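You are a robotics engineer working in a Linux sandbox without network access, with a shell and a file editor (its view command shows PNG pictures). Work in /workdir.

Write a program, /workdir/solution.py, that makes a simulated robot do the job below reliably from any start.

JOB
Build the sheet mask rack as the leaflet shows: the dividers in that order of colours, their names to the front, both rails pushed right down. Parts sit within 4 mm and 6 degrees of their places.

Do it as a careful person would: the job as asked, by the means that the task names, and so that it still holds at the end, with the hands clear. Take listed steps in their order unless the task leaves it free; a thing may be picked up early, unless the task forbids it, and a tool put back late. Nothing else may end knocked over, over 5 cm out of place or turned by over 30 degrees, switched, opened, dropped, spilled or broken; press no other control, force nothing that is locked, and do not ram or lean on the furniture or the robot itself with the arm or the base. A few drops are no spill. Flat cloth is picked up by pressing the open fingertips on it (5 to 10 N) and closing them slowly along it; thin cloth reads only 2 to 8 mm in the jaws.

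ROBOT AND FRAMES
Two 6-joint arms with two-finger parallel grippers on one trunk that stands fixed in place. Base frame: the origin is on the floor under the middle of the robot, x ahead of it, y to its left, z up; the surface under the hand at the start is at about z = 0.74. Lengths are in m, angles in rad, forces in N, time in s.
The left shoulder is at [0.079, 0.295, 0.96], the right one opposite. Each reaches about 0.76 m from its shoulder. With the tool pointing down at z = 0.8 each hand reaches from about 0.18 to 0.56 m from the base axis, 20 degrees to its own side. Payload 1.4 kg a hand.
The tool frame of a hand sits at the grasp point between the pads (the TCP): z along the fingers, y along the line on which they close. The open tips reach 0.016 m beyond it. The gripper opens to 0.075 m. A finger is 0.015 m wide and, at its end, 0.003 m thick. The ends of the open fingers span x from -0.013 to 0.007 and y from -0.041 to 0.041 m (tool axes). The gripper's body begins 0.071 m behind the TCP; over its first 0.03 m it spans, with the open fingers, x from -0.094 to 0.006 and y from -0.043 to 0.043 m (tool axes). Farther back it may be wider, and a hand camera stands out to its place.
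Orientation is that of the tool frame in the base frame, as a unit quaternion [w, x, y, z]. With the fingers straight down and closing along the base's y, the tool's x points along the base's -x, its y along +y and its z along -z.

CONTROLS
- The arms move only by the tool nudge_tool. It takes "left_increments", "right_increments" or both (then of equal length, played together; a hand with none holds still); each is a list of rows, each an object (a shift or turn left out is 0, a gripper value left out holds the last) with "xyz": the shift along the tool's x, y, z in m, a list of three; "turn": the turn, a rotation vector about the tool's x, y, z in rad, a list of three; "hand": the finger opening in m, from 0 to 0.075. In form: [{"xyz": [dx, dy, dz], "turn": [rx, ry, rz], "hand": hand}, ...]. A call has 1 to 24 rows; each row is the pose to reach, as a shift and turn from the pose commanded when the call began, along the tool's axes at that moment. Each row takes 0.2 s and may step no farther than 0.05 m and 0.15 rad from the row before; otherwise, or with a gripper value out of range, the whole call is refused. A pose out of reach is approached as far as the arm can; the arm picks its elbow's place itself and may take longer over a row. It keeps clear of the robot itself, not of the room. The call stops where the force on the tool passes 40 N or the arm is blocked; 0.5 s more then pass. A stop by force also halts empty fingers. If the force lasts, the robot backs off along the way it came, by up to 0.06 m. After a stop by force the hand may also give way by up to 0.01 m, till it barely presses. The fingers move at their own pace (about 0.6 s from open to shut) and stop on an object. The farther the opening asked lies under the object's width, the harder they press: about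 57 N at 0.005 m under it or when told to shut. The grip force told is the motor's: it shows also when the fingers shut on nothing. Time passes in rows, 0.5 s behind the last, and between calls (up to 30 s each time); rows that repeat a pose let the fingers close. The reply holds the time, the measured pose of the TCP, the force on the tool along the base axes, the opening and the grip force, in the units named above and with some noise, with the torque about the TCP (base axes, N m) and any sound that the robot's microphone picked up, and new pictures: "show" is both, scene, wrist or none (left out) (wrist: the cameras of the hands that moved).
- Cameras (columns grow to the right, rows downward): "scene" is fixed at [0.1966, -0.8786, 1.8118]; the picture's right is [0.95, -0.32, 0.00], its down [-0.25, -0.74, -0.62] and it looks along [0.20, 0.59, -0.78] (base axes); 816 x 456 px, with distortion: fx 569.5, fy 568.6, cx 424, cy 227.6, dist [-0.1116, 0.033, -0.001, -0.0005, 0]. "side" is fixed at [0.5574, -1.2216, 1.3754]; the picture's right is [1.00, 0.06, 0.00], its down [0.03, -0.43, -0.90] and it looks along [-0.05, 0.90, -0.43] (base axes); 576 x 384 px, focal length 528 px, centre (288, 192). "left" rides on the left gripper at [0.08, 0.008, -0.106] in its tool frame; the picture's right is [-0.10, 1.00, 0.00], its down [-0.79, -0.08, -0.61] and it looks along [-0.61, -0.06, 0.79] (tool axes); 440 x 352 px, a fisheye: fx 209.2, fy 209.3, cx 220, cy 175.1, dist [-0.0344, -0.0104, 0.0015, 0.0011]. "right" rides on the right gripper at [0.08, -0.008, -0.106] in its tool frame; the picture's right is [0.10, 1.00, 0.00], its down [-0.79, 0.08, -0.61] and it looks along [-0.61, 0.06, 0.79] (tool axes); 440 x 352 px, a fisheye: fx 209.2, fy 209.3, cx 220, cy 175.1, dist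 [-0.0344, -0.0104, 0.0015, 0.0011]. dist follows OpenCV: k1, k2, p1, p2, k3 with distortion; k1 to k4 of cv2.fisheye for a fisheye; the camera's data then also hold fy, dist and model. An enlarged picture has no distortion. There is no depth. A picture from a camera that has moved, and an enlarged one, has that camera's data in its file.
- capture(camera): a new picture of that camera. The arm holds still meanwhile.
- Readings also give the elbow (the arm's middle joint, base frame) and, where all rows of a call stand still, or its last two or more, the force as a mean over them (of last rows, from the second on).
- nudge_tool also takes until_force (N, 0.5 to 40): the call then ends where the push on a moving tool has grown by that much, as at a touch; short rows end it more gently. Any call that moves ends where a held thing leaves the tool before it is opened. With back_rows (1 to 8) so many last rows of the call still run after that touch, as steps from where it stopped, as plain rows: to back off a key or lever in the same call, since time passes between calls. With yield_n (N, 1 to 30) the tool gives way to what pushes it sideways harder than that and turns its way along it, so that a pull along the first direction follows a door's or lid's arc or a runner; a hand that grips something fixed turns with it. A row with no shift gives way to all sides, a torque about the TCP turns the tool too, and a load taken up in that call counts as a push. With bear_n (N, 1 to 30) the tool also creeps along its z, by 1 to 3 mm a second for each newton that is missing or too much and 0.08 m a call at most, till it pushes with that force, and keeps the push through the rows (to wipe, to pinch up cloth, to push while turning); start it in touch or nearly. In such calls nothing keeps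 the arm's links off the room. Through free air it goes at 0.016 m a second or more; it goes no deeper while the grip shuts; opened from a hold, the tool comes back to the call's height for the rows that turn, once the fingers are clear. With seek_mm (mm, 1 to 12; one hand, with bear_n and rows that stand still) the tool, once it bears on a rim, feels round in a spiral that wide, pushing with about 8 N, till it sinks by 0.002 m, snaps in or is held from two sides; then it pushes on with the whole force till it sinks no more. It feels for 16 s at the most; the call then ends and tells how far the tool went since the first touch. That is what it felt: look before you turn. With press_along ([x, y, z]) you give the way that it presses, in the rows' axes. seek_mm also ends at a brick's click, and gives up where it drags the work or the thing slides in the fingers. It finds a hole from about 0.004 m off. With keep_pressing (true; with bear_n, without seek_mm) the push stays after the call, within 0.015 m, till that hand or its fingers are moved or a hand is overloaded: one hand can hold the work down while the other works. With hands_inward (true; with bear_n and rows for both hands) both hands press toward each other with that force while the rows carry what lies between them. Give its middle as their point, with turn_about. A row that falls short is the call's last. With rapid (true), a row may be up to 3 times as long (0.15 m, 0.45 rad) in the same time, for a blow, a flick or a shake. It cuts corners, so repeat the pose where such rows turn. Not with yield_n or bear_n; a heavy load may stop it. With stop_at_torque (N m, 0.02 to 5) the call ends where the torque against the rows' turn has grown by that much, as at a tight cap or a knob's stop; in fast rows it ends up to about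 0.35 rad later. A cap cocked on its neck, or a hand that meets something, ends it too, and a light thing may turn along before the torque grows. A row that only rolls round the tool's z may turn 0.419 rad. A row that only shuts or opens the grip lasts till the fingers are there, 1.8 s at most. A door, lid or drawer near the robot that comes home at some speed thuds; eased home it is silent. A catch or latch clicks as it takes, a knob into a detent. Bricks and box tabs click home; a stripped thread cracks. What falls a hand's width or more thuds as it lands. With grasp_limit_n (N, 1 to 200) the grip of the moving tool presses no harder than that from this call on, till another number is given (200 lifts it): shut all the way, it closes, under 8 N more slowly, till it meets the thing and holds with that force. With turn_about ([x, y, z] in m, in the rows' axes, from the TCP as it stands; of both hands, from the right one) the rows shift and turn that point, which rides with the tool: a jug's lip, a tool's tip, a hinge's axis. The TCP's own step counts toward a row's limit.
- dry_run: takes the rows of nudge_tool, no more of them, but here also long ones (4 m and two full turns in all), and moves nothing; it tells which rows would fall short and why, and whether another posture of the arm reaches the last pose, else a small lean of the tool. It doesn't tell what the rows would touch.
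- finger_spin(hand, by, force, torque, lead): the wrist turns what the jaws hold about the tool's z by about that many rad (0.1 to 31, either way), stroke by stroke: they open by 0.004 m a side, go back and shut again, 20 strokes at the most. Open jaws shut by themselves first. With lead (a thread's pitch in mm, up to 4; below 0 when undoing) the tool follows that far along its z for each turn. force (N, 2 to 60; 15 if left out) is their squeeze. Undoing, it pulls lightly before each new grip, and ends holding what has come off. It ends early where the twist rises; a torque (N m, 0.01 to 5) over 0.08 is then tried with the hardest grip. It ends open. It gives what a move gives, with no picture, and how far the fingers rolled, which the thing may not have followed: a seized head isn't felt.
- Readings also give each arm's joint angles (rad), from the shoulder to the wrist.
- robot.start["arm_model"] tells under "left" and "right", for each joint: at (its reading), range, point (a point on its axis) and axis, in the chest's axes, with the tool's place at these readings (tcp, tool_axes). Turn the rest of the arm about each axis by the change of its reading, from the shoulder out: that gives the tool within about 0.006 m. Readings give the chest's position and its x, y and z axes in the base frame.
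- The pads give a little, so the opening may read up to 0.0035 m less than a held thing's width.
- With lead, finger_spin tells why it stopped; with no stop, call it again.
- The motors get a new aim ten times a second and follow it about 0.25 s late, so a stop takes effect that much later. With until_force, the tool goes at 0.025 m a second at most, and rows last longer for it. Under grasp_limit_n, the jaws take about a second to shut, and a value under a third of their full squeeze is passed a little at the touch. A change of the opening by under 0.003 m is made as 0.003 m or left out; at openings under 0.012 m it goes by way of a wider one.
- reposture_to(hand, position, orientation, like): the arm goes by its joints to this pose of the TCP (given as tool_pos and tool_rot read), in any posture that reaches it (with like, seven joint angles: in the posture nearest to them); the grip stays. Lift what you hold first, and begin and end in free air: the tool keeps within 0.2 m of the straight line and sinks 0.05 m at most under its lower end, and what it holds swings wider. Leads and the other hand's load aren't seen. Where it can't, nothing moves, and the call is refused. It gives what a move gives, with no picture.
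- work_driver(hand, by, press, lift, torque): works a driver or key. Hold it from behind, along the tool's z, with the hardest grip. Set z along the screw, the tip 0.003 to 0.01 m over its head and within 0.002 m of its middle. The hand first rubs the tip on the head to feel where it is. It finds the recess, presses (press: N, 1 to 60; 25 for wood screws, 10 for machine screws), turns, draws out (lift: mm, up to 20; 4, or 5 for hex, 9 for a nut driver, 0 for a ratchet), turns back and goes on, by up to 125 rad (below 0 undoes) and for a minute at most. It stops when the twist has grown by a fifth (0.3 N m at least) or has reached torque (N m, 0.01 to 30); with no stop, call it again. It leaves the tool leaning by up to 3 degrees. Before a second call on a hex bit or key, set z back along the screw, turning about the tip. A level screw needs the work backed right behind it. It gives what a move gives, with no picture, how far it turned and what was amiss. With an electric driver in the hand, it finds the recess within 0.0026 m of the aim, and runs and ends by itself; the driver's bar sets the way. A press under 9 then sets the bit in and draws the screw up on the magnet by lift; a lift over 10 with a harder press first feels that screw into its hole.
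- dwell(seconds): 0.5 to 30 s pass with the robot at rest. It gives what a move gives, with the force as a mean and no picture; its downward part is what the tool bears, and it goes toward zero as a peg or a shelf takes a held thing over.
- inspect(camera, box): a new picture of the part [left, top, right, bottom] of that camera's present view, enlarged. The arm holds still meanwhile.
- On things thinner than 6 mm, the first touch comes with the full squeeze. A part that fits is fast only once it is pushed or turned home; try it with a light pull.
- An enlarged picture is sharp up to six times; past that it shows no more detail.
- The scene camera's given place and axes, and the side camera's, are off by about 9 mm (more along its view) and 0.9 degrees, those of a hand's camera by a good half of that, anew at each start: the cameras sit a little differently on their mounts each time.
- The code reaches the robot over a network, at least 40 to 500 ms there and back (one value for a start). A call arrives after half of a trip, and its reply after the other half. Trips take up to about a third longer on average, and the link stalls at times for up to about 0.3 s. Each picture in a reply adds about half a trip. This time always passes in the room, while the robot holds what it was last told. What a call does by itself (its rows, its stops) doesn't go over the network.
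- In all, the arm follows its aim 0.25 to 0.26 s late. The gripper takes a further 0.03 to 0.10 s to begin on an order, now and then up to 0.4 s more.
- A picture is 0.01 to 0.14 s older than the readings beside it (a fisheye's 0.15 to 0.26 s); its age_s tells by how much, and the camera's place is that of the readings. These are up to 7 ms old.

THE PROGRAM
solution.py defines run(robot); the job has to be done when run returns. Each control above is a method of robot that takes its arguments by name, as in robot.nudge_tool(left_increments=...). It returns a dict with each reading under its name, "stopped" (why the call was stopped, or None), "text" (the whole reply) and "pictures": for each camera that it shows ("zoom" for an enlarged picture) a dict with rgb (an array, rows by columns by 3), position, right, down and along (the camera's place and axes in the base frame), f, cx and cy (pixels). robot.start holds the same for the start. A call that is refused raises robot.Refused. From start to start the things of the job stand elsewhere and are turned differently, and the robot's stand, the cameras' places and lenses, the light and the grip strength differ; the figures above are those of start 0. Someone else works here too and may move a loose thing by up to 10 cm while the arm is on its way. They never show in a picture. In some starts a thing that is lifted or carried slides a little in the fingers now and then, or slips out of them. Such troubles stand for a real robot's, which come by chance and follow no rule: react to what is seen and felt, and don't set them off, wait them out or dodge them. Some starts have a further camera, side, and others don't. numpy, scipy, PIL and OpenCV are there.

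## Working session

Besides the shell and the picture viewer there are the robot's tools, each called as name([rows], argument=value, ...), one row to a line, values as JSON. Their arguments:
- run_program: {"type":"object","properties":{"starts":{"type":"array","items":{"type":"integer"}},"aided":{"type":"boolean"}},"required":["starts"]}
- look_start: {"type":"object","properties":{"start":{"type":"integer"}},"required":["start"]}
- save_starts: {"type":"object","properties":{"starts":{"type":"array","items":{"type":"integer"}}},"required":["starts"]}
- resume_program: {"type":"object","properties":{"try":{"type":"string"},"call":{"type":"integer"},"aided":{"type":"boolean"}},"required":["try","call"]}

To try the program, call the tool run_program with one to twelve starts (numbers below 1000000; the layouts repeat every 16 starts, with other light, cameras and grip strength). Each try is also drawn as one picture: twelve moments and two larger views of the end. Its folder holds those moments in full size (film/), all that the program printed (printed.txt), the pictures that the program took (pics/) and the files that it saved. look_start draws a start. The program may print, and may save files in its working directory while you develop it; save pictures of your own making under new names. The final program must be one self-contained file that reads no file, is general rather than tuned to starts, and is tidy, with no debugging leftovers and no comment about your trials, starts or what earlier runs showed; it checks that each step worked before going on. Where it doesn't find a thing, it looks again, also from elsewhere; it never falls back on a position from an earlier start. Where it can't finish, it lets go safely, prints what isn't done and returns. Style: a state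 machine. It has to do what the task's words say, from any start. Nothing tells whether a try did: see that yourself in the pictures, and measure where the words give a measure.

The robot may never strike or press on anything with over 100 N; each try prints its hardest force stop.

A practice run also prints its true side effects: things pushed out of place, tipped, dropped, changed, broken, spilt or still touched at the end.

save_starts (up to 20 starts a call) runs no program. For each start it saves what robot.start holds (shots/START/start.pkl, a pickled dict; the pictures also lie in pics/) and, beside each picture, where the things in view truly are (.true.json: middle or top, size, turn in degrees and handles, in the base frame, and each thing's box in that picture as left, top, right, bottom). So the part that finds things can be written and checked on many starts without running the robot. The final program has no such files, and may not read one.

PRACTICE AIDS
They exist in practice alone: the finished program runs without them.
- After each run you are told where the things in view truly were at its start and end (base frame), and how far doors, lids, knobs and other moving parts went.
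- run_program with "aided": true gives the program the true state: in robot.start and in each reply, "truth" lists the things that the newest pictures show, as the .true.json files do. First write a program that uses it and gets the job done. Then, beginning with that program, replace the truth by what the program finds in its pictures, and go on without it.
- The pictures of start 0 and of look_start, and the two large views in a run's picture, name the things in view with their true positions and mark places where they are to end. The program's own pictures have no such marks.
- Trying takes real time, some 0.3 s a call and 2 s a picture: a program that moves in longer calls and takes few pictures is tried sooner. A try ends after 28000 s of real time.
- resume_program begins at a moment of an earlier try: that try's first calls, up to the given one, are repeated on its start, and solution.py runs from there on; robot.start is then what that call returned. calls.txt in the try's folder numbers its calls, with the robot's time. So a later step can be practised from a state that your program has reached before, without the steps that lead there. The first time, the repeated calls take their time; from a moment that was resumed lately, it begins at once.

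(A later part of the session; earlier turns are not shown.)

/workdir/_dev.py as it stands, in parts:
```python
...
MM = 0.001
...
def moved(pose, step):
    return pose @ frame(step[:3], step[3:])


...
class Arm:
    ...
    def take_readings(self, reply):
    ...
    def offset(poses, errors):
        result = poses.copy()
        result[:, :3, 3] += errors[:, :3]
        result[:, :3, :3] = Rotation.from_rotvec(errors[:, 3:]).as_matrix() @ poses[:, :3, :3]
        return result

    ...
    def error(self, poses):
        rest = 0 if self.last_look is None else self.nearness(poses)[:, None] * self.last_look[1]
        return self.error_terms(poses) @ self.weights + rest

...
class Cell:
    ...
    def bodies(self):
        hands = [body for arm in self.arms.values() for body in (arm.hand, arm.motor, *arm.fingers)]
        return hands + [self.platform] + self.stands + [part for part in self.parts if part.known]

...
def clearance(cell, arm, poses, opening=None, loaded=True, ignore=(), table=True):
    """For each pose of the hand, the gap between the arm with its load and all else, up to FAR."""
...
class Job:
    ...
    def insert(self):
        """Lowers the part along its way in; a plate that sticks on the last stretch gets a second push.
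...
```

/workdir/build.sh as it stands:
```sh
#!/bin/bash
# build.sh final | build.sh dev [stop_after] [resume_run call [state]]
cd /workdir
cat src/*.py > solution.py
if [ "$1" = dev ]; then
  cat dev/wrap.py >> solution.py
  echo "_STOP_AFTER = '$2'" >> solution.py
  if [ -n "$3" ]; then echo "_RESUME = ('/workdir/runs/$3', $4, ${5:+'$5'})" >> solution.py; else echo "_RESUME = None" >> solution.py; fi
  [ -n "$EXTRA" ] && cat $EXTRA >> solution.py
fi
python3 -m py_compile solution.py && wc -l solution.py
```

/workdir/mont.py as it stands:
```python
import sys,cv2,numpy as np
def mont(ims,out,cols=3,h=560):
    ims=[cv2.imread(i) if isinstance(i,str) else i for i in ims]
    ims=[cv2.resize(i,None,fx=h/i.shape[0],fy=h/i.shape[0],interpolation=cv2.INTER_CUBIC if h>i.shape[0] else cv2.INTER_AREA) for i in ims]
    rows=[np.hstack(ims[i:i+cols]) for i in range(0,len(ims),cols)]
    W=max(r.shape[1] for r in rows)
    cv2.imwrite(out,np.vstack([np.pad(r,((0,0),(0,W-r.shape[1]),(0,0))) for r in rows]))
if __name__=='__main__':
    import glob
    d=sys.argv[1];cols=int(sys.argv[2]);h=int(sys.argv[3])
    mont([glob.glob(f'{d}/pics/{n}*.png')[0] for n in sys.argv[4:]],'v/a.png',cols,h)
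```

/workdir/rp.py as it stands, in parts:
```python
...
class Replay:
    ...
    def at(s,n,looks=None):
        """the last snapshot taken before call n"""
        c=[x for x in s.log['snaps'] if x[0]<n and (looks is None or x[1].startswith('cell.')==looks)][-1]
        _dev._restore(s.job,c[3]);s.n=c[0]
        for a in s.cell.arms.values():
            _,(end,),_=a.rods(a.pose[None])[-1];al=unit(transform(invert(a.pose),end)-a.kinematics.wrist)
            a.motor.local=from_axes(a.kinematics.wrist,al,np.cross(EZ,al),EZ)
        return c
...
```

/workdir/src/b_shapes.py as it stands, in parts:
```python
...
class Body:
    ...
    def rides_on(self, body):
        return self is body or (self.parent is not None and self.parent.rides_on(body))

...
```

```bash
cd /workdir; cut -c1-150 runs/027_start71/trace.txt | head -64
```

```text
491 t982 cpu1 NEXT_PART right rail right 
491 t982 cpu1 RETRIEVE right rail right 
491 t982 cpu3 PICK right rail right y+69 z12 h+1 l-0
      494 look ok Rtray 1.2/0.0 Rhand 1.4/0.4 [r 145 0.92]
pick: the right rail is not where it was
494 t989 cpu3 RECOVER right rail right 
495 t993 cpu3 SURVEY right rail right 
      498 look ok base 1.3/0.2 Rhand 1.1/0.4 [r 673 0.95] sway 4.4 4.4 4.4 4.7 4.3 4.3 4.2
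      500 look ok Rtray 0.4/0.1 Rhand 1.1/0.5 [r 393 0.97]
      501 take_stock - Rhand 0.8/0.2 [r 354 0.97]
      507 find_loose ok at [ 388.52 -419.8   755.26] up [-1.   -0.06  0.  ] [r 151 0.96]
      511 look ok base 0.9/0.2 Lhand 1.9/0.4 [l 773 0.94] off [-197.26   86.37  -42.74  -87.89   52.65   84.43] sway 3.7 4.3 4.4 4.8 4.6 4.4 4.4
      513 look ok Ltray 0.8/0.1 Lhand 1.3/0.2 [l 329 0.96]
      514 take_stock - Lhand 0.3/0.1 [l 338 0.97]
515 t1034 cpu15 NEXT_PART right rail right 
515 t1034 cpu15 RETRIEVE right rail right 
515 t1034 cpu16 PICK right rail right y+43 z12 h-1 l-0
      518 look ok Rtray 1.2/0.0 Rhand 1.8/0.4 [r 366 0.96]
      520 look ok Rtray 0.7/0.2 Rhand 0.3/0.1 [r 342 0.96]
      522 look ok Rtray 0.2/0.1 Rhand 0.1/0.1 [r 286 0.96]
526 t1053 cpu18 CARRY right rail right y+44 z12 h-1 l+0
526 t1053 cpu18 HAND_OVER right rail right y+44 z12 h-1 l+0
      532 look_at_load ok Rhand 5.1/0.3 load 0.9/0.5 (144 0.98)
      534 look_at_load ok Rhand 4.3/0.9 load 0.3/0.3 (95 0.98)
      536 look_at_load ok Rhand 2.3/0.4 load 0.4/0.2 (95 0.98)
540 t1083 cpu20 CARRY right rail left y-52 z25 h+1 l-40
540 t1083 cpu20 HAND_OVER right rail left y-52 z25 h+1 l-40
      547 look_at_load ok Lhand 4.9/1.3 load 0.8/2.2 (134 0.98)
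      549 look_at_load ok Lhand 2.6/1.2 load 0.4/0.4 (87 0.97)
      551 look_at_load ok Lhand 1.3/0.8 load 0.2/0.3 (84 0.98)
556 t1119 cpu22 CARRY right rail right y+46 z30 h+1 l+20
556 t1119 cpu22 APPROACH right rail right y+46 z30 h+1 l+20
560 t1134 cpu24 ALIGN right rail right y+46 z30 h+1 l+20
      562 look ok base 0.3/0.0 Rhand 0.5/0.6 Lhand 4.0/0.4 load 0.9/0.7 [l 536 0.93] (79 0.93) [r 536 0.94] (53 0.83) off [-22.8    0.02  50.57  -0.19
      566 look ok base 0.6/0.0 Rhand 0.4/0.1 Lhand 0.3/0.1 load 0.1/0.2 [l 550 0.93] (84 0.91) [r 512 0.93] (53 0.87) off [ -4.1   -3.39  25.26  -0.03
566 t1144 cpu38 INSERT right rail right y+46 z31 h+1 l+20
      569 look ok base 1.5/0.1 Rhand 0.3/0.4 Lhand 0.7/0.4 load 0.5/0.3 [l 581 0.93] (39 0.91) [r 460 0.93] (46 0.90) off [  3.71  -1.05   3.19  -0.28
569 t1156 cpu43 RELEASE right rail right y+46 z30 h+1 l+20
571 t1164 cpu43 PRESS right rail right 
      574 look ok base 1.1/0.1 Rhand 0.5/0.3 [r 657 0.94] off [ 0.89 -0.82  0.    0.    0.    0.07] sway 0.2 -0.2 0.2 0.4 0.3 0.3 0.4
      576 look ok base 0.7/0.1 Rhand 0.2/0.1 [r 666 0.93] off [ 0.83 -0.78  0.    0.    0.    0.1 ] sway 0.4 -0.1 0.3 0.4 0.2 0.4 0.4
      578 look ok base 0.2/0.0 Rhand 0.4/0.2 [r 596 0.94] off [ 0.77 -0.98  0.    0.    0.   -0.02] sway 1.0 -0.1 0.5 0.5 0.3 0.5 0.5
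   call 581 STOP stopped in row 10 (right hand): the force on the tool changed by as much as was   
582 t1192 cpu54 VERIFY right rail right 
      585 look ok base 0.6/0.1 Rhand 0.9/0.6 Lhand 0.5/0.1 [l 588 0.91] [r 675 0.93] off [ 0.74 -3.63  0.    0.    0.    0.03] sway 4.1 3.4 4.6 4.5 4.
585 t1193 cpu61 NEXT_PART right rail right 
585 t1193 cpu61 TIDY_UP  right 
585 t1193 cpu61 STRAIGHTEN  right 
      590 look ok base 0.7/0.3 Rhand 2.6/0.3 [r 747 0.94] sway 5.3 5.4 5.3 5.2 5.2 5.0 4.9
      592 look ok base 1.7/0.3 Rhand 0.9/0.2 [r 684 0.92] sway 5.1 5.1 5.1 5.1 5.0 4.9 4.7
      594 look ok base 1.0/0.0 Rhand 0.7/0.2 [r 563 0.93] sway 5.2 5.1 5.0 5.1 4.9 4.8 4.7
      600 look ok base 1.0/0.0 Rhand 1.4/0.2 [r 689 0.90] sway 1.1 1.0 0.9 0.9 0.9 1.1 0.9
600 t1240 cpu75 NEXT_PART  right 
600 t1240 cpu75 TIDY_UP  right 
600 t1240 cpu75 LOOK_OVER  right 
      605 look ok base 3.0/0.4 Lhand 1.4/0.3 [l 805 0.88] sway 0.1 0.1 0.1 -0.2 -0.4 -0.0 -0.1
      609 look ok base 1.1/0.0 Rhand 1.0/0.6 [r 822 0.91] sway 0.2 0.2 0.4 0.3 0.4 0.5 0.3
609 t1273 cpu84 FINISH  right 
The rack is built.
```

View /workdir/runs/027_start71/film.png

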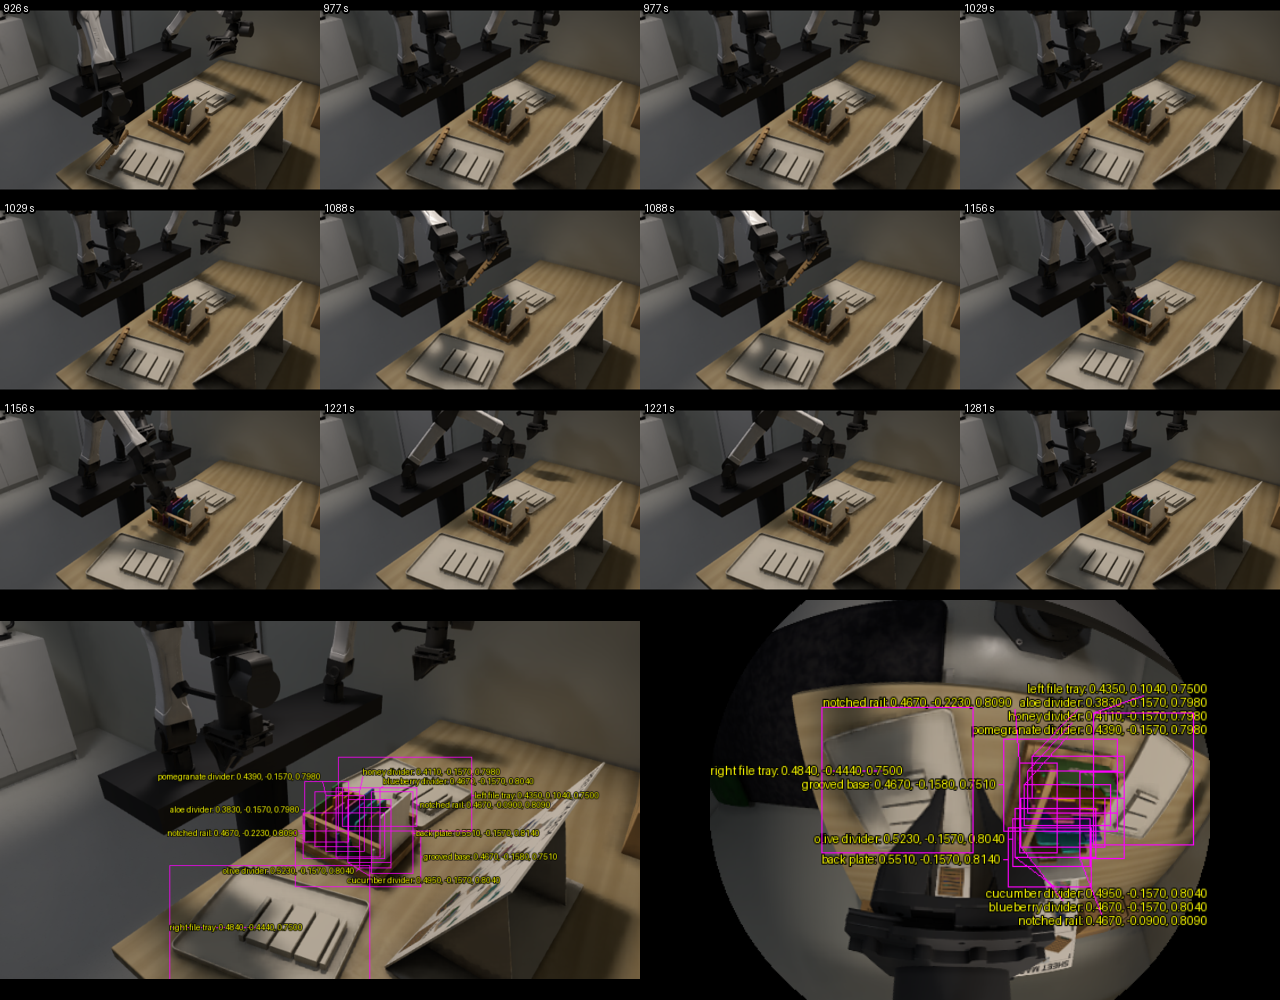

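```bash
cd /workdir && cat > /tmp/t.py <<'EOF'
import sys; sys.path.insert(0,'/workdir')
from rp import *
R=Replay('027_start71');c=R.cell
R.at(492,False);a=c.arms['right'];p=c.rails['right']
for n in (492,493):
    nm,kw,r=R.log['calls'][n]
    P=np.array([moved(a.read,np.r_[w.get('xyz',[0,0,0]),w.get('turn',[0,0,0])]) for w in kw['right_increments']])
    P=a.offset(P,a.error(P));others=[b for b in c.bodies() if b is not p and not b.rides_on(c.arms['left'].hand)]
    print(n,'gap to rail',(clearance(c,a,P,45*MM,ignore=others,table=False)/MM).round());a.take_readings(r)
    print([(t['centre'],t.get('yaw'),t.get('tilt')) for t in r['truth'] if 'rail' in t['name'] and t['centre'][1]<-.3],r['right_force'])
EOF
python3 /tmp/t.py 2>&1 | cut -c1-220; ./build.sh dev "back" 025_start76 221 plan
```

```text
492 gap to rail [50. 50. 50.]
[([0.37, -0.424, 0.756], -75.0, 91)] [1.1, 0.2, 0.1]
493 gap to rail [50. 50. 50. 50. 50. 50. 50. 50. 50. 50. 50. 50. 50. 50.]
[([0.37, -0.424, 0.756], -75.0, 91)] [-0.2, -0.1, 0.5]
2396 solution.py
```

resume_program(try="025_start76", call=221, aided=true)

```text
start 76: the program ran to its end; ended at 535 s after 49 calls; force stops 0; side effects: none; picture: runs/028_start76/film.png
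truly, at the start (base frame, m): grooved base middle [0.483, -0.173, 0.751], turned -82.0 degrees; back plate middle [0.587, -0.437, 0.811], turned -88.0 degrees; olive divider middle [0.51, 0.11, 0.801], turned -87.0 degrees; cucumber divider middle [0.536, -0.438, 0.801], turned -88.0 degrees; blueberry divider middle [0.465, 0.108, 0.801], turned -87.0 degrees; pomegranate divider middle [0.449, -0.441, 0.795], turned -88.0 degrees; honey divider middle [0.557, 0.112, 0.795], turned -87.0 degrees; aloe divider middle [0.494, -0.44, 0.795], turned -88.0 degrees; notched rail middle [0.361, 0.103, 0.755], turned 3.0 degrees; notched rail middle [0.387, -0.444, 0.755], turned 2.0 degrees; left file tray middle [0.453, 0.107, 0.75], turned -87.0 degrees; right file tray middle [0.479, -0.44, 0.75], turned -88.0 degrees
truly, at the end (base frame, m): grooved base middle [0.438, -0.193, 0.751], turned -76.0 degrees; back plate middle [0.524, -0.172, 0.814], turned -76.0 degrees; olive divider middle [0.51, 0.11, 0.801], turned -87.0 degrees; cucumber divider middle [0.536, -0.438, 0.801], turned -88.0 degrees; blueberry divider middle [0.465, 0.108, 0.801], turned -87.0 degrees; pomegranate divider middle [0.449, -0.441, 0.795], turned -88.0 degrees; honey divider middle [0.557, 0.112, 0.795], turned -87.0 degrees; aloe divider middle [0.494, -0.44, 0.795], turned -88.0 degrees; notched rail middle [0.361, 0.103, 0.755], turned 3.0 degrees; notched rail middle [0.387, -0.444, 0.755], turned 2.0 degrees; rack leaflet middle [0.787, -0.197, 0.873], turned -84.0 degrees; left file tray middle [0.453, 0.107, 0.75], turned -87.0 degrees; right file tray middle [0.479, -0.44, 0.75], turned -88.0 degrees
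```

```bash
cd /workdir && ls && wc -l src/* && ls runs | tail -15 && cat build.sh
```

```text
__pycache__
_dev.py
_lib.py
both.sh
build.sh
chk.py
col.py
dev
dry.py
dry_extra.py
dryfall.py
drysum.sh
dv.py
ed.py
exp
fin.py
forces.py
ik2.py
kin.py
mont.py
mounts.pkl
pics
pj.py
reach.py
reach2.py
redo.py
regress.py
rp.py
runs
shots
slips.py
solution.py
src
src_016
src_bak_ctx9
start0
summ.sh
t1.py
t10.py
t11.py
t12.py
t13.py
t14.py
t15.py
t2.py
t20.py
t21.py
t22.py
t23.py
t24.py
t25.py
t26.py
t27.py
t28.py
t29.py
t3.py
t30.py
t31.py
t32.py
t33.py
t34.py
t35.py
t36.py
t37.py
t38.py
t39.py
t4.py
t40.py
t41.py
t42.py
t43.py
t44.py
t5.py
t6.py
t7.pkl
t7.py
t8.py
t9.py
tr.py
ut.py
v
vz.py
    85 src/a_geometry.py
   304 src/b_shapes.py
   253 src/c_vision.py
   237 src/d_arm.py
   397 src/e_cell.py
   315 src/f_planner.py
   605 src/g_job.py
  2196 total
024_start71
024_start72
024_start73
024_start74
025_start45
025_start50
025_start61
025_start70
025_start71
025_start74
025_start76
025_start78
026_start71
027_start71
028_start76
#!/bin/bash
# build.sh final | build.sh dev [stop_after] [resume_run call [state]]
cd /workdir
cat src/*.py > solution.py
if [ "$1" = dev ]; then
  cat dev/wrap.py >> solution.py
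  echo "_STOP_AFTER = '$2'" >> solution.py
  if [ -n "$3" ]; then echo "_RESUME = ('/workdir/runs/$3', $4, ${5:+'$5'})" >> solution.py; else echo "_RESUME = None" >> solution.py; fi
  [ -n "$EXTRA" ] && cat $EXTRA >> solution.py
fi
python3 -m py_compile solution.py && wc -l solution.py
```

```bash
cd /workdir && cat src/g_job.py
```

```text
# ----------------------------------------------------------------------------------- the job

LEEWAY = 3 * MM
RAIL_TILT, RAIL_CAUGHT = 14, 13 * MM
LEANING, NEARLY_UPRIGHT = 2 * MM, 1.5 * MM
PULLS = np.array([0, 12, 24, 35, 55, 75, 100]) * MM
MOST_OUT_OF_PLACE = 43 * MM
MOST_STEPS, MOST_NUDGES = 90, 5
ROUND_ABOUT = (0, 0), (-0.09, 0), (-0.03, 0.12), (-0.03, -0.12), (0.08, 0)


class Job:
    """The state machine: each state is a method that returns the next state."""

    def __init__(self, robot):
        self.cell, self.failures = Cell(robot), (Setback, robot.Refused, ValueError)
        self.part = self.arm = self.watcher = self.grasp = self.handover = self.berth = self.way = None
        self.pulls, self.lost_at, self.steps = {}, {}, Counter()
        self.tries = self.nudges = self.spare = 0

    def run(self):
        state = self.survey
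        while state:
            self.steps[self.part] += 1
            if self.steps[self.part] > MOST_STEPS:
                state = self.finish
            try:
                state = state()
            except self.failures as setback:
                print(f"{state.__name__}: {setback}")
                self.steps[self.part] += 5
                state = self.reconsider if isinstance(setback, OutOfReach) else self.recover

    # Moves and looks that several states share.

    @property
    def touch(self):
        """The force that counts as a touch; it grows with each setback, lest it is only friction."""
        return 10 + 3 * min(self.cell.setbacks + self.tries, 6)

    @property
    def for_good(self):
        """Whether the part at hand is bound for its own seat."""
        return np.allclose(self.berth, self.part.seat)

    @staticmethod
    def check(arm, stopped=None):
        if arm.load and not arm.feels(arm.load):
            raise Setback(f"the {arm.load.name} has slipped out")
        if stopped:
            raise Setback(f"the {arm.side} arm was stopped: {stopped}")

    def move(self, arm, *poses, **options):
        self.check(arm, arm.move(*poses, **options))

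    def travel(self, arm, *goals):
        """Goes to the first of the goals to which there is a free way."""
        other = self.cell.other(arm)
        for attempt, goal in enumerate(goals[:3] * 2):
            if attempt == len(goals[:3]) and not other.load:
                self.park(other)
            poses = route(self.cell, arm, goal)
            if poses is not None:
                return self.move(arm, *poses)
        raise Setback(f"the {arm.side} arm has no free way")

    def park(self, arm):
        goal = tool_pose([0.31, arm.sign * 0.36, 0.98], np.pi, 0)
        poses = route(self.cell, arm, goal) if np.abs(goal - arm.pose).max() > 0.03 else None
        if poses is not None:
            self.move(arm, *poses)
        if arm is self.watcher:
            self.watcher = None

    def make_room(self, arm, poses):
        """Sends the other arm away if it stands near these poses."""
        other = self.cell.other(arm)
        ignore = [body for body in self.cell.bodies() if not body.rides_on(other.hand)]
        if clearance(self.cell, arm, poses, ignore=ignore, table=False).min() < 0.8 * FAR:
            self.park(other)

    def find(self, arm, stand, pinned=False):
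        """Looks down on a stand from one place after another, asking a little less of the fit each time."""
        cell = self.cell
        for attempt, shift in enumerate(ROUND_ABOUT[:1] * 2 + ROUND_ABOUT[1:] + ROUND_ABOUT[:1]):
            goal, least = overview(arm, stand.pose[:2, 3] + shift), 0.92 - 0.025 * attempt
            self.make_room(arm, [goal])
            self.travel(arm, goal)
            if not arm.calibrated:
                cell.calibrate(arm)
            if arm.lessons and stand in cell.stands and cell.look([arm], stand, least=least - 0.05):
                return
            if cell.locate(arm, stand, least, pinned):
                return
        cell.forget(stand)
        raise Setback(f"the {stand.name} is not to be seen")

    def look(self, arms, stand, unrest=1.0):
        shown = [self.part] if self.part and self.part.known and self.part.parent in (stand, *(arm.hand for arm in arms)) else []
        views = self.cell.look(arms, stand, shown, unrest) or self.cell.look(arms, stand, shown, 3 * unrest)
        if views is None:
            raise Setback(f"the {stand.name} is not where it was")
        if shown and not self.part.known:
            raise Setback(f"the {self.part.name} is not where it was")
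        return views

    def look_at_rack(self):
        return self.look([arm for arm in (self.watcher, self.arm) if arm], self.cell.base)

    def sees_part(self, views):
        return self.cell.share(views, [self.part]) > 0.72

    def look_from(self, arm, stand, points, side, rank=0):
        """Takes the camera to where it sees the points from that side of the stand, and looks."""
        self.park(self.cell.other(arm))
        poses = vantage(self.cell, arm, transform(stand.pose, points), stand.pose[:3, :3] @ side)
        self.travel(arm, *(poses[rank:] or poses))
        return self.look([arm], stand)

    def sight_load(self, holder):
        if not self.cell.look_at_load(holder):
            raise Setback(f"the {self.part.name} is not seen in the hand")

    def reach_for(self, arm, body, grip, opening):
        """Takes the fingers to a grip on a stand or on a part in it, with looks on the way."""
        stand, back = body.parent or body, body.shape.backed_off(grip[None])[0]
        near = shifted(grip, unit(back[:3, 3] - grip[:3, 3]) * 12 * MM)

        def entry():
            """Clear of the body and, as far as the arm reaches, over its top even if it leans."""
            pose = body.rest_pose @ back
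            poses = [shifted(pose, share * (transform(body.pose, back[:3, 3]) - pose[:3, 3])) for share in (1, 0.5, 0)]
            return poses[np.argmax(np.minimum(arm.solve(poses)[1], 4 * MM))]

        self.make_room(arm, [body.rest_pose @ grip, entry()])
        arm.grip(opening)
        self.travel(arm, stand_off(self.cell, arm, entry()))
        self.look([arm], stand)
        if arm.solve([entry(), body.rest_pose @ grip])[1].min() < 2 * MM:
            raise OutOfReach(f"the {arm.side} arm does not reach the {body.name} this way")
        self.travel(arm, entry())
        self.look([arm], stand)
        self.move(arm, entry(), body.rest_pose @ near, pace=10 * MM, rest=3, until_force=self.touch + 2)
        self.look([arm], stand)
        self.check(arm, arm.home_in(body.rest_pose @ near, spread(0.8, 0.8)))
        self.move(arm, body.rest_pose @ grip, pace=5 * MM, rest=3, until_force=self.touch + 2)

    def let_go(self, arm, part):
        """Opens the fingers as far as there is room, and draws them off the part."""
        arm.load, grip = None, invert(part.pose) @ arm.pose
        roomy = [opening for opening in part.narrow + np.array([4, 8]) * MM
                 if clearance(self.cell, arm, [arm.pose], opening, ignore=[part])[0] > 3 * MM]
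        arm.grip(part.opening_for(grip) if by_edges(grip) else max(roomy, default=part.narrow))
        self.move(arm, part.pose @ part.shape.backed_off(invert(part.pose) @ arm.pose[None])[0], pace=10 * MM)

    def best_grip(self, body, grips, merits, opening, leeway=0.0):
        """The hand and the grip that suit a body best where it is."""
        rated = {arm: merits(arm) + rate(self.cell, arm, body, body.rest_pose, grips, opening, leeway, self.spare)
                 for arm in self.cell.arms.values()}
        arm = max(rated, key=lambda arm: rated[arm].max())
        if rated[arm].max() == -np.inf:
            raise Setback(f"neither hand can get at the {body.name}")
        return arm, grips[rated[arm].argmax()]

    def slide(self, stand, distance):
        """Hooks a finger into a stand's front and slides it that far to the back (or to the front)."""
        cell = self.cell
        opening, tilt = (0, 25 * DEG) if distance > 0 else (24.3 * MM, 0)
        hands = frame(-EX * (opening / 2 + 1.8 * MM)) @ fingertip_poses(lattice([0], [0], [0], [-90, 90], [-30, -15, 0, 15, 30]))
        hooks = np.vstack([frame(tip, -EY * tilt) @ hands for tip in stand.shape.HOOKS[int(distance > 0)]])
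        end = stand.pose @ frame(EX * (distance + np.sign(distance) * 20 * MM))
        arm, hook = self.best_grip(stand, hooks, lambda arm: rate(cell, arm, stand, end, hooks, opening, 30 * MM)
                                   - np.abs(hooks[:, 1, 2]) - hooks[:, 0, 3] / (20 * MM), opening)
        self.reach_for(arm, stand, hook, opening)
        start, play, lag = stand.pose, np.sign(distance) * (2 if stand is cell.base else 5) * MM, 0.0
        goal = start @ frame(EX * (distance + play)) @ hook
        for _ in range(3):
            self.move(arm, goal, pace=4 * MM)
            behind = start[:3, 0] @ (goal[:3, 3] - arm.pose[:3, 3])
            lag += behind
            if abs(behind) < 3 * MM:
                break
        stand.local = start @ frame(EX * (distance - behind))
        self.move(arm, shifted(arm.pose, -lag * start[:3, 0]), pace=8 * MM)
        self.move(arm, stand.pose @ hook @ BACK_OFF, pace=10 * MM)
        try:
            self.look([arm], stand, unrest=2)
        finally:
            stand.drawn += transform(invert(stand.pose), start[:3, 3])[0]

    def berths(self):
        """Where on the base the part at hand may go: its seat, and for a plate the free front groove."""
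        front = self.cell.plates[-1].seat
        return [self.part.seat] + [front] * (not self.part.is_rail and self.part.parent is not self.cell.base)

    def releases(self, berth):
        """The poses in which the part at hand can be let go there."""
        base, part = self.cell.base.pose, self.part
        if part.is_rail:
            return [base @ part.lowered([0, 0, 5], RAIL_TILT, turn) for turn in (0, np.pi)]
        return [base @ berth]

    def rate_setting(self, arm, grips, berth, leeway=0.0):
        return np.array([rate(self.cell, arm, self.part, pose, grips, self.part.narrow, leeway)
                         for pose in self.releases(berth)])

    def rate_rescue(self, giver):
        """How well each grip of the other hand leads on for a fallen part: to its seat, back again or to a tray."""
        grips, holds = grips_for(self.part)
        own, back = (holds + self.rate_setting(arm, grips, self.part.seat, LEEWAY / 2).max(0)
                     for arm in (self.cell.other(giver), giver))
        onward, firm = np.full(len(grips), -REGRIP_COST, float), best_few(holds, 120)
        onward[firm] = np.maximum(onward[firm], passing_on(grips[firm], grips, back) - HANDOVER_COST)
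        return np.maximum(own, holds + onward)

    def way_in(self):
        """The poses of the part from just above its seat to home, and the point that leads.

        A plate dips one corner into the groove, slides it to the groove's end and then levels out.
        A rail, tilted to keep the fingers off the plates, combs their ears into line, moves in against
        their shoulders and slides down these into the notches.
        """
        base, part = self.cell.base.pose, self.part
        if part.is_rail:
            sways = self.cell.sways() / MM
            aim = (sways.min() + sways.max()) / 2 + (0, 1.2, -1.2, 0)[self.tries]
            shifts = (aim, 6, 25), (aim, 6, 17), (aim / 2, 6, 13.5), (0, -4.5, 11.5), (0, -4, 6), (0, -1, 1)
            return [base @ part.lowered(shift, RAIL_TILT, self.way * np.pi) for shift in shifts], np.eye(4)
        corner = frame(EY * self.way * part.shape.high[1])
        return [base @ self.berth @ corner @ frame([0, self.way * y * MM, z * MM], -EX * self.way * tilt * DEG) @ invert(corner)
                for y, z, tilt in ((-2.5, 19, 3), (-2.5, 9.5, 3), (2, 9, 3), (1, 6, 0.5), (0, -4, 0))], corner

    def stray_plate(self):
        """The plate to stand upright next, if the rack leans or its plates lean both ways."""
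        cell, sways = self.cell, self.cell.sways()
        fewest = min(np.flatnonzero(sways > LEANING), np.flatnonzero(sways < -LEANING), key=len)
        if self.nudges >= MOST_NUDGES:
            return None
        if self.part is None:
            return cell.plates[-1] if abs(np.median(sways)) > NEARLY_UPRIGHT else None
        return cell.plates[fewest[-1]] if len(fewest) and not any(rail.placed for rail in cell.rails.values()) else None

    # The states.

    def survey(self):
        """Each free hand finds the base and its own tray, and what is in them."""
        cell = self.cell
        for count, arm in enumerate(arm for arm in cell.arms.values() if not arm.load):
            tray, rail = cell.trays[arm.side], cell.rails[arm.side]
            arm.grip(WIDE_OPEN)
            self.find(arm, cell.base, pinned=count > 0)
            self.find(arm, tray)
            cell.take_stock(arm, tray)
            if not rail.known:
                cell.find_loose(arm, rail, tray, (tray.pose @ RAIL_IN_TRAY)[:2, 3])
            self.park(arm)
        return self.carry if self.arm and self.arm.load else self.next_part

    def next_part(self):
        cell = self.cell
        part = next((part for part in cell.parts if not part.placed), None)
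        if part is not self.part:
            cell.setbacks = self.nudges = self.spare = 0
        self.part, self.watcher, self.tries = part, None, 0
        if part is None:
            return self.tidy_up
        if not part.known:
            return self.search
        if part.fallen:
            return self.retrieve
        if part.is_rail and part.parent is cell.base and part.local[2, 3] > BaseShape.TOP:
            return self.press
        return self.straighten if part.is_rail and self.stray_plate() else self.plan

    def search(self):
        """Looks for a missing part where it was lost, then in and round the trays and the base, from several places."""
        cell, part = self.cell, self.part
        places = [stand.pose[:2, 3] for stand in (*cell.trays.values(), cell.base)]
        if part in self.lost_at:
            places.insert(0, self.lost_at[part])
        for (rank, shift), place in itertools.product(enumerate(ROUND_ABOUT), places):
            stand = min(cell.stands, key=lambda stand: np.linalg.norm(stand.pose[:2, 3] - place))
            arm = cell.arms["left" if place[1] > 0 else "right"]
            self.park(cell.other(arm))
            self.travel(arm, overview(arm, place + shift))
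            if cell.look([arm], stand):
                cell.find_loose(arm, part, stand, place + shift)
            if not part.known and (stand is cell.base or not part.is_rail):
                views = self.look_from(arm, stand, lattice(stand.shape.SLOTS, [-60 * MM, 60 * MM], [90 * MM]), -EX, 6 * rank)
                if part.is_rail:
                    cell.gap_under(views, part, part.seat)
                else:
                    cell.take_stock(arm, stand)
            if part.known:
                return self.next_part
        for tray in cell.trays.values():
< truncated lines 299-304 >
... part = self.cell, self.part
        (grips, merits), options = edge_grips(part), []
        for arm in cell.arms.values():
            picking = merits + rate(cell, arm, part, part.pose, grips, part.opening_for(grips[0]), LEEWAY, self.spare)
            taking = self.rate_rescue(arm)
            picking += passing_on(grips, grips_for(part)[0], taking)
            options += [(picking[i], arm, grips[i], taking) for i in best_few(picking, 8)]
        for _, self.arm, self.grasp, taking in sorted(options, key=itemgetter(0), reverse=True):
            if choose_handover(cell, part, self.arm, self.grasp, taking, any_way=True):
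                return self.pick
        raise Setback(f"neither hand can get at the fallen {part.name}")

    def plan(self):
        """Chooses the hand and the grip for the pick, and what has to be drawn nearer first."""
        cell, part = self.cell, self.part
        stands, (grips, holds) = (part.parent, cell.base), grips_for(part)
        leeway = LEEWAY * min(cell.setbacks, 3) / 4

        def nearer(stand, pull):
            return stand.imagined_at(stand.local @ frame(-EX * pull))

        @cache
        def picking(arm, pull):
            with nearer(part.parent, pull):
                return holds + rate(cell, arm, part, part.rest_pose, grips, part.wide, spare=self.spare)

        @cache
        def setting(arm, pull):
            with nearer(cell.base, pull):
                return [holds + self.rate_setting(arm, grips, berth, leeway).max(0) for berth in self.berths()]

        def trouble(pulls):
            return sum(20 * MM + pull + 0.1 * (stand.drawn + pull + 5 * MM > MOST_OUT_OF_PLACE)
                       for stand, pull in zip(stands, pulls) if pull)

        for pulls in sorted(itertools.product(PULLS, PULLS), key=trouble):
            if part.parent is cell.base and pulls[0] != pulls[1]:
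                continue
            choice = choose_grasp(cell, part, {arm: picking(arm, pulls[0]) for arm in cell.arms.values()},
                                  *({arm: setting(arm, pulls[1])[i] for arm in cell.arms.values()} for i in (0, -1)))
            if choice:
                self.arm, self.grasp = choice
                self.pulls = {stand: pull + 5 * MM for stand, pull in zip(stands, pulls) if pull}
                return self.draw_nearer if self.pulls else self.pick
        raise Setback(f"neither hand can bring the {part.name} to its place")

    def draw_nearer(self):
        for stand, pull in self.pulls.items():
            self.slide(stand, -pull)
        return self.plan

    def pick(self):
        arm, part = self.arm, self.part
        self.reach_for(arm, part, self.grasp, part.opening_for(self.grasp))
        part.local = invert(part.parent.pose) @ part.rest_pose
        if not arm.take(part):
            part.known = False
            raise Setback(f"the fingers missed the {part.name}")
        self.move(arm, shifted(arm.pose, EZ * 30 * MM), pace=8 * MM)
        return self.carry

    def carry(self):
        """Decides how the part gets to its seat: straight, by the other hand or by the front groove."""
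        cell, part, arm = self.cell, self.part, self.arm
        grip, (grips, holds) = invert(part.local), grips_for(part)
        if by_edges(grip):
            self.handover = choose_handover(cell, part, arm, grip, self.rate_rescue(arm), any_way=True)
            return self.hand_over if self.handover else self.finish
        for self.berth in self.berths():
            if self.rate_setting(arm, grip[None], self.berth, LEEWAY).max() > -np.inf:
                return self.approach
            taking = holds + self.rate_setting(cell.other(arm), grips, self.berth, LEEWAY / 2).max(0)
            self.handover = choose_handover(cell, part, arm, grip, taking) or choose_handover(cell, part, arm, grip, taking, True)
            if self.handover:
                return self.hand_over
        return self.put_back

    def hand_over(self):
        cell, part, giver = self.cell, self.part, self.arm
        taker, (take, place) = cell.other(giver), self.handover
        back = part.shape.backed_off(take[None])[0]
        self.make_room(giver, [place @ invert(part.local)])
        self.travel(giver, place @ invert(part.local))
        taker.grip(part.wide)
        side = part.pose[:3, 0] * np.sign(part.pose[:2, 0] @ (taker.kinematics.column - part.pose[:2, 3]))
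        self.travel(taker, *vantage(cell, taker, transform(part.pose, part.shape.face), side))
        self.sight_load(giver)
        if hand_gaps(invert(part.local)[None], take[None]) < HANDS_APART / 2:
            return self.carry
        self.travel(taker, part.pose @ back)
        self.sight_load(giver)
        self.move(taker, part.pose @ back, part.pose @ take, pace=12 * MM)
        self.sight_load(giver)
        self.check(taker, taker.home_in(part.pose @ take, spread(1, 1)))
        if not taker.take(part):
            raise Setback(f"the fingers missed the {part.name}")
        self.arm = taker
        self.let_go(giver, part)
        return self.carry

    def put_back(self):
        """Stands the part in a tray, to grip it anew or to be rid of it."""
        cell, part, arm = self.cell, self.part, self.arm
        if part.is_rail:
            places = [(tray, RAIL_IN_TRAY @ frame(turn=EZ * turn))
                      for tray in cell.trays.values() if not cell.riders(tray) for turn in (0, np.pi)]
        else:
            places = [(tray, slot) for tray in cell.trays.values() for slot in cell.free_slots(tray, tray.shape.used)]
        grip = invert(part.local)[None]
        merits = [rate(cell, arm, part, tray.pose @ place, grip, part.narrow, LEEWAY)[0] for tray, place in places]
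        if max(merits, default=-np.inf) == -np.inf:
            raise Setback(f"there is no place to put the {part.name} down")
        tray, place = places[np.argmax(merits)]

        def above(height):
            return shifted(tray.pose @ place @ invert(part.local), EZ * height * MM)

        self.make_room(arm, [above(0)])
        self.travel(arm, above(50))
        for height in (28, 22):
            self.look([arm], tray)
            self.check(arm, arm.home_in(above(height), spread(0.7, 0.5)))
        arm.move(above(-6), pace=2.5 * MM, until_force=self.touch)
        if arm.pose[2, 3] > above(9)[2, 3]:
            raise Setback(f"the {part.name} does not go into the {tray.name}")
        part.parent, part.local = tray, place
        self.let_go(arm, part)
        return self.next_part

    def approach(self):
        """Brings the part near its seat and the other hand's camera to where it sees both."""
        cell, part, arm = self.cell, self.part, self.arm
        watcher, grip = cell.other(arm), invert(part.local)
        turn = int(self.rate_setting(arm, grip[None], self.berth, LEEWAY).argmax())
        self.way = turn if part.is_rail else 1 if transform(grip, EZ * -30 * MM)[1] > 0 else -1
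        goal = self.releases(self.berth)[turn] @ grip
        waiting = [shifted(goal, cell.base.pose[:3, :3] @ shift) for shift in part.waiting]
        self.make_room(arm, [goal, *waiting])
        self.travel(arm, *waiting)
        side = cell.base.pose[:3, :3] @ [-1, np.sign(part.seat[1, 3]), 0]
        visits = [arm.pose, goal @ BACK_OFF]
        with arm.hand.imagined_at(shifted(goal, EZ * 18 * MM)):
            poses = vantage(cell, watcher, transform(part.pose, part.shape.face), side, visits, cell.base)
        self.travel(watcher, *poses)
        self.watcher, self.tries = watcher, 0
        return self.align

    def align(self):
        part, arm = self.part, self.arm
        tolerance = spread([1.3, 0.7, 2] if part.is_rail else [0.8, 1.3, 2], [1, 1.2, 0.6])
        for _ in range(6):
            if not self.sees_part(self.look_at_rack()):
                raise Setback(f"the {part.name} is not seen in the hand")
            if self.rate_setting(arm, invert(part.local)[None], self.berth, 1.5 * LEEWAY).max() == -np.inf:
                return self.carry
            (hover, *_), lead = self.way_in()
            miss = np.abs(difference(hover @ lead, part.pose @ lead))
            if (miss < tolerance).all():
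                break
            if miss[3:].max() > 15 * DEG:
                return self.approach
            self.check(arm, arm.home_in(hover @ invert(part.local), spread(0.7, 0.5)))
            if arm.fell_short:
                raise Setback(f"the {arm.side} arm does not reach the {part.name}'s place")
        return self.insert

    def insert(self):
        """Lowers the part along its way in; a plate that sticks on the last stretch gets a second push.

        A rail is far enough in once it has caught all the ears and lies over the notches.
        """
        base, part, arm = self.cell.base, self.part, self.arm
        start = invert(base.pose) @ arm.pose
        for first in (1, -2):
            arm.move(*(self.way_in()[0][first:] @ invert(part.local)), pace=2.5 * MM, until_force=self.touch)
            self.check(arm)
            seen = self.sees_part(self.look_at_rack())
            gap = part.height_above(base.pose @ self.berth) if seen else np.inf
            if part.is_rail or not 2 * MM < gap < 12 * MM:
                break
        outward = abs(transform(invert(base.pose) @ part.pose, EZ * RAIL_TEETH)[1]) - abs(part.seat[1, 3])
        if -5 * MM < gap < part.play or part.is_rail and 0 < gap < RAIL_CAUGHT and outward < 1 * MM:
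            return self.release
        self.move(arm, shifted(arm.pose, EZ * 8 * MM), base.pose @ start, pace=4 * MM)
        self.tries += 1
        if self.tries > 3:
            raise Setback(f"the {part.name} does not go in")
        return self.align

    def release(self):
        """Lets go. A seated plate is tipped to the back of its play, so that all stand alike for the rails."""
        base, part, arm = self.cell.base, self.part, self.arm
        part.attach(base)
        if not part.is_rail and self.for_good:
            arm.load = None
            arm.grip(part.narrow)
            push = arm.width / 2 - part.shape.high[0] + MOST_SWAY * (arm.pose[2, 3] - part.pose[2, 3])
            self.move(arm, shifted(arm.pose, push * base.pose[:3, 0]), pace=3 * MM, rest=2)
        self.let_go(arm, part)
        self.tries = 0
        return self.press if part.is_rail else self.verify

    def press(self):
        """Pushes a rail right down with the closed fingertips."""
        cell, part = self.cell, self.part
        part.local, self.berth = shifted(part.seat, EX * np.median(cell.sways())), part.seat
        grips, holds = grips_for(part)
        spots = part.lowered([0, 1, 12 + 9], 5) @ grips
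        arm, spot = self.best_grip(cell.base, spots, lambda arm: holds + 3 * (arm is self.arm), 0, LEEWAY)
        self.arm, self.watcher = arm, self.watcher if arm is self.arm else None
        self.reach_for(arm, cell.base, spot, 0)
        arm.move(shifted(cell.base.pose @ spot, -EZ * (12 + self.touch) * MM), pace=2.5 * MM, until_force=self.touch)
        self.move(arm, cell.base.pose @ spot, cell.base.pose @ spot @ BACK_OFF, pace=10 * MM)
        return self.verify

    def verify(self):
        """Checks that the part has gone home. One that has not is pressed harder or set anew."""
        part = self.part
        self.arm.grip(part.wide)
        gap = self.cell.gap_under(self.look_at_rack(), part, self.berth)
        part.placed = gap < part.play and self.for_good
        self.tries += 1
        if gap < part.play:
            return self.next_part
        if part.is_rail and part.known:
            return self.press if self.tries < 3 else self.plan
        raise Setback(f"the {part.name} has not gone home")

    def straighten(self):
        """Stands a leaning plate upright with a slow, light pinch; rails take the others along."""
        cell, plate = self.cell, self.stray_plate()
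        self.nudges += 1
        grips, holds = grips_for(plate)
        arm, grip = self.best_grip(plate, grips, lambda arm: grips[:, 2, 3] / (20 * MM) + np.minimum(holds, 0.5), plate.wide, LEEWAY)
        self.reach_for(arm, plate, grip, plate.wide)
        arm.grip(0, force=3)
        plate.local = upright(plate.local)
        self.let_go(arm, plate)
        self.look([arm], cell.base)
        return self.next_part

    def reconsider(self):
        """Plans anew, with more reach to spare."""
        self.spare += 8 * MM
        return self.next_part

    def recover(self):
        """Draws both hands back and surveys the table anew."""
        self.cell.setbacks += 1
        self.tries = self.spare = 0
        for arm in self.cell.arms.values():
            if arm.load and not arm.feels(arm.load):
                self.lost_at[arm.load] = arm.load.pose[:2, 3]
                arm.load.known, arm.load = False, None
            if not arm.load and self.part:
                arm.grip(max(arm.width, self.part.narrow + 8 * MM))
            if clearance(self.cell, arm, [arm.pose])[0] < 25 * MM:
                arm.move(shifted(arm.pose, EZ * 35 * MM) if arm.load else arm.pose @ BACK_OFF, pace=8 * MM)
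        for arm in self.cell.arms.values():
            self.park(arm)
        return self.survey

    def tidy_up(self):
        """Puts back what was drawn far, and stands the rack upright."""
        for stand in self.cell.stands:
            if stand.drawn > MOST_OUT_OF_PLACE and self.cell.setbacks < 4:
                self.slide(stand, stand.drawn - MOST_OUT_OF_PLACE / 2)
        return self.straighten if self.stray_plate() else self.look_over

    def look_over(self):
        """Checks from both sides that the rails are right down and that the rack is upright."""
        cell = self.cell
        for side, rail in cell.rails.items():
            arm = cell.arms[side]
            views = self.look_from(arm, cell.base, transform(rail.seat, rail.shape.face), [-0.5, arm.sign, 0])
            rail.placed, rail.known = cell.gap_under(views, rail, rail.seat) < rail.play, True
        return self.finish if all(part.placed for part in cell.parts) and not self.stray_plate() else self.next_part

    def finish(self):
        """Puts down what is still held, takes the hands away and tells what is not done."""
        cell = self.cell
        if self.arm and self.arm.load:
            with suppress(*self.failures):
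                self.put_back()
        for arm in cell.arms.values():
            with suppress(*self.failures):
                if arm.load:
                    self.park(arm)
                    arm.move(shifted(arm.pose, -EZ * 0.22), pace=5 * MM, until_force=8)
                    self.let_go(arm, arm.load)
                self.park(arm)
        missing = [part.name for part in cell.parts if not part.placed]
        if missing:
            print("Not in place:", ", ".join(missing))
        elif abs(np.median(cell.sways())) > LEANING:
            print("The rack is built, but it still leans.")
        else:
            print("The rack is built.")


def run(robot):
    Job(robot).run()
```

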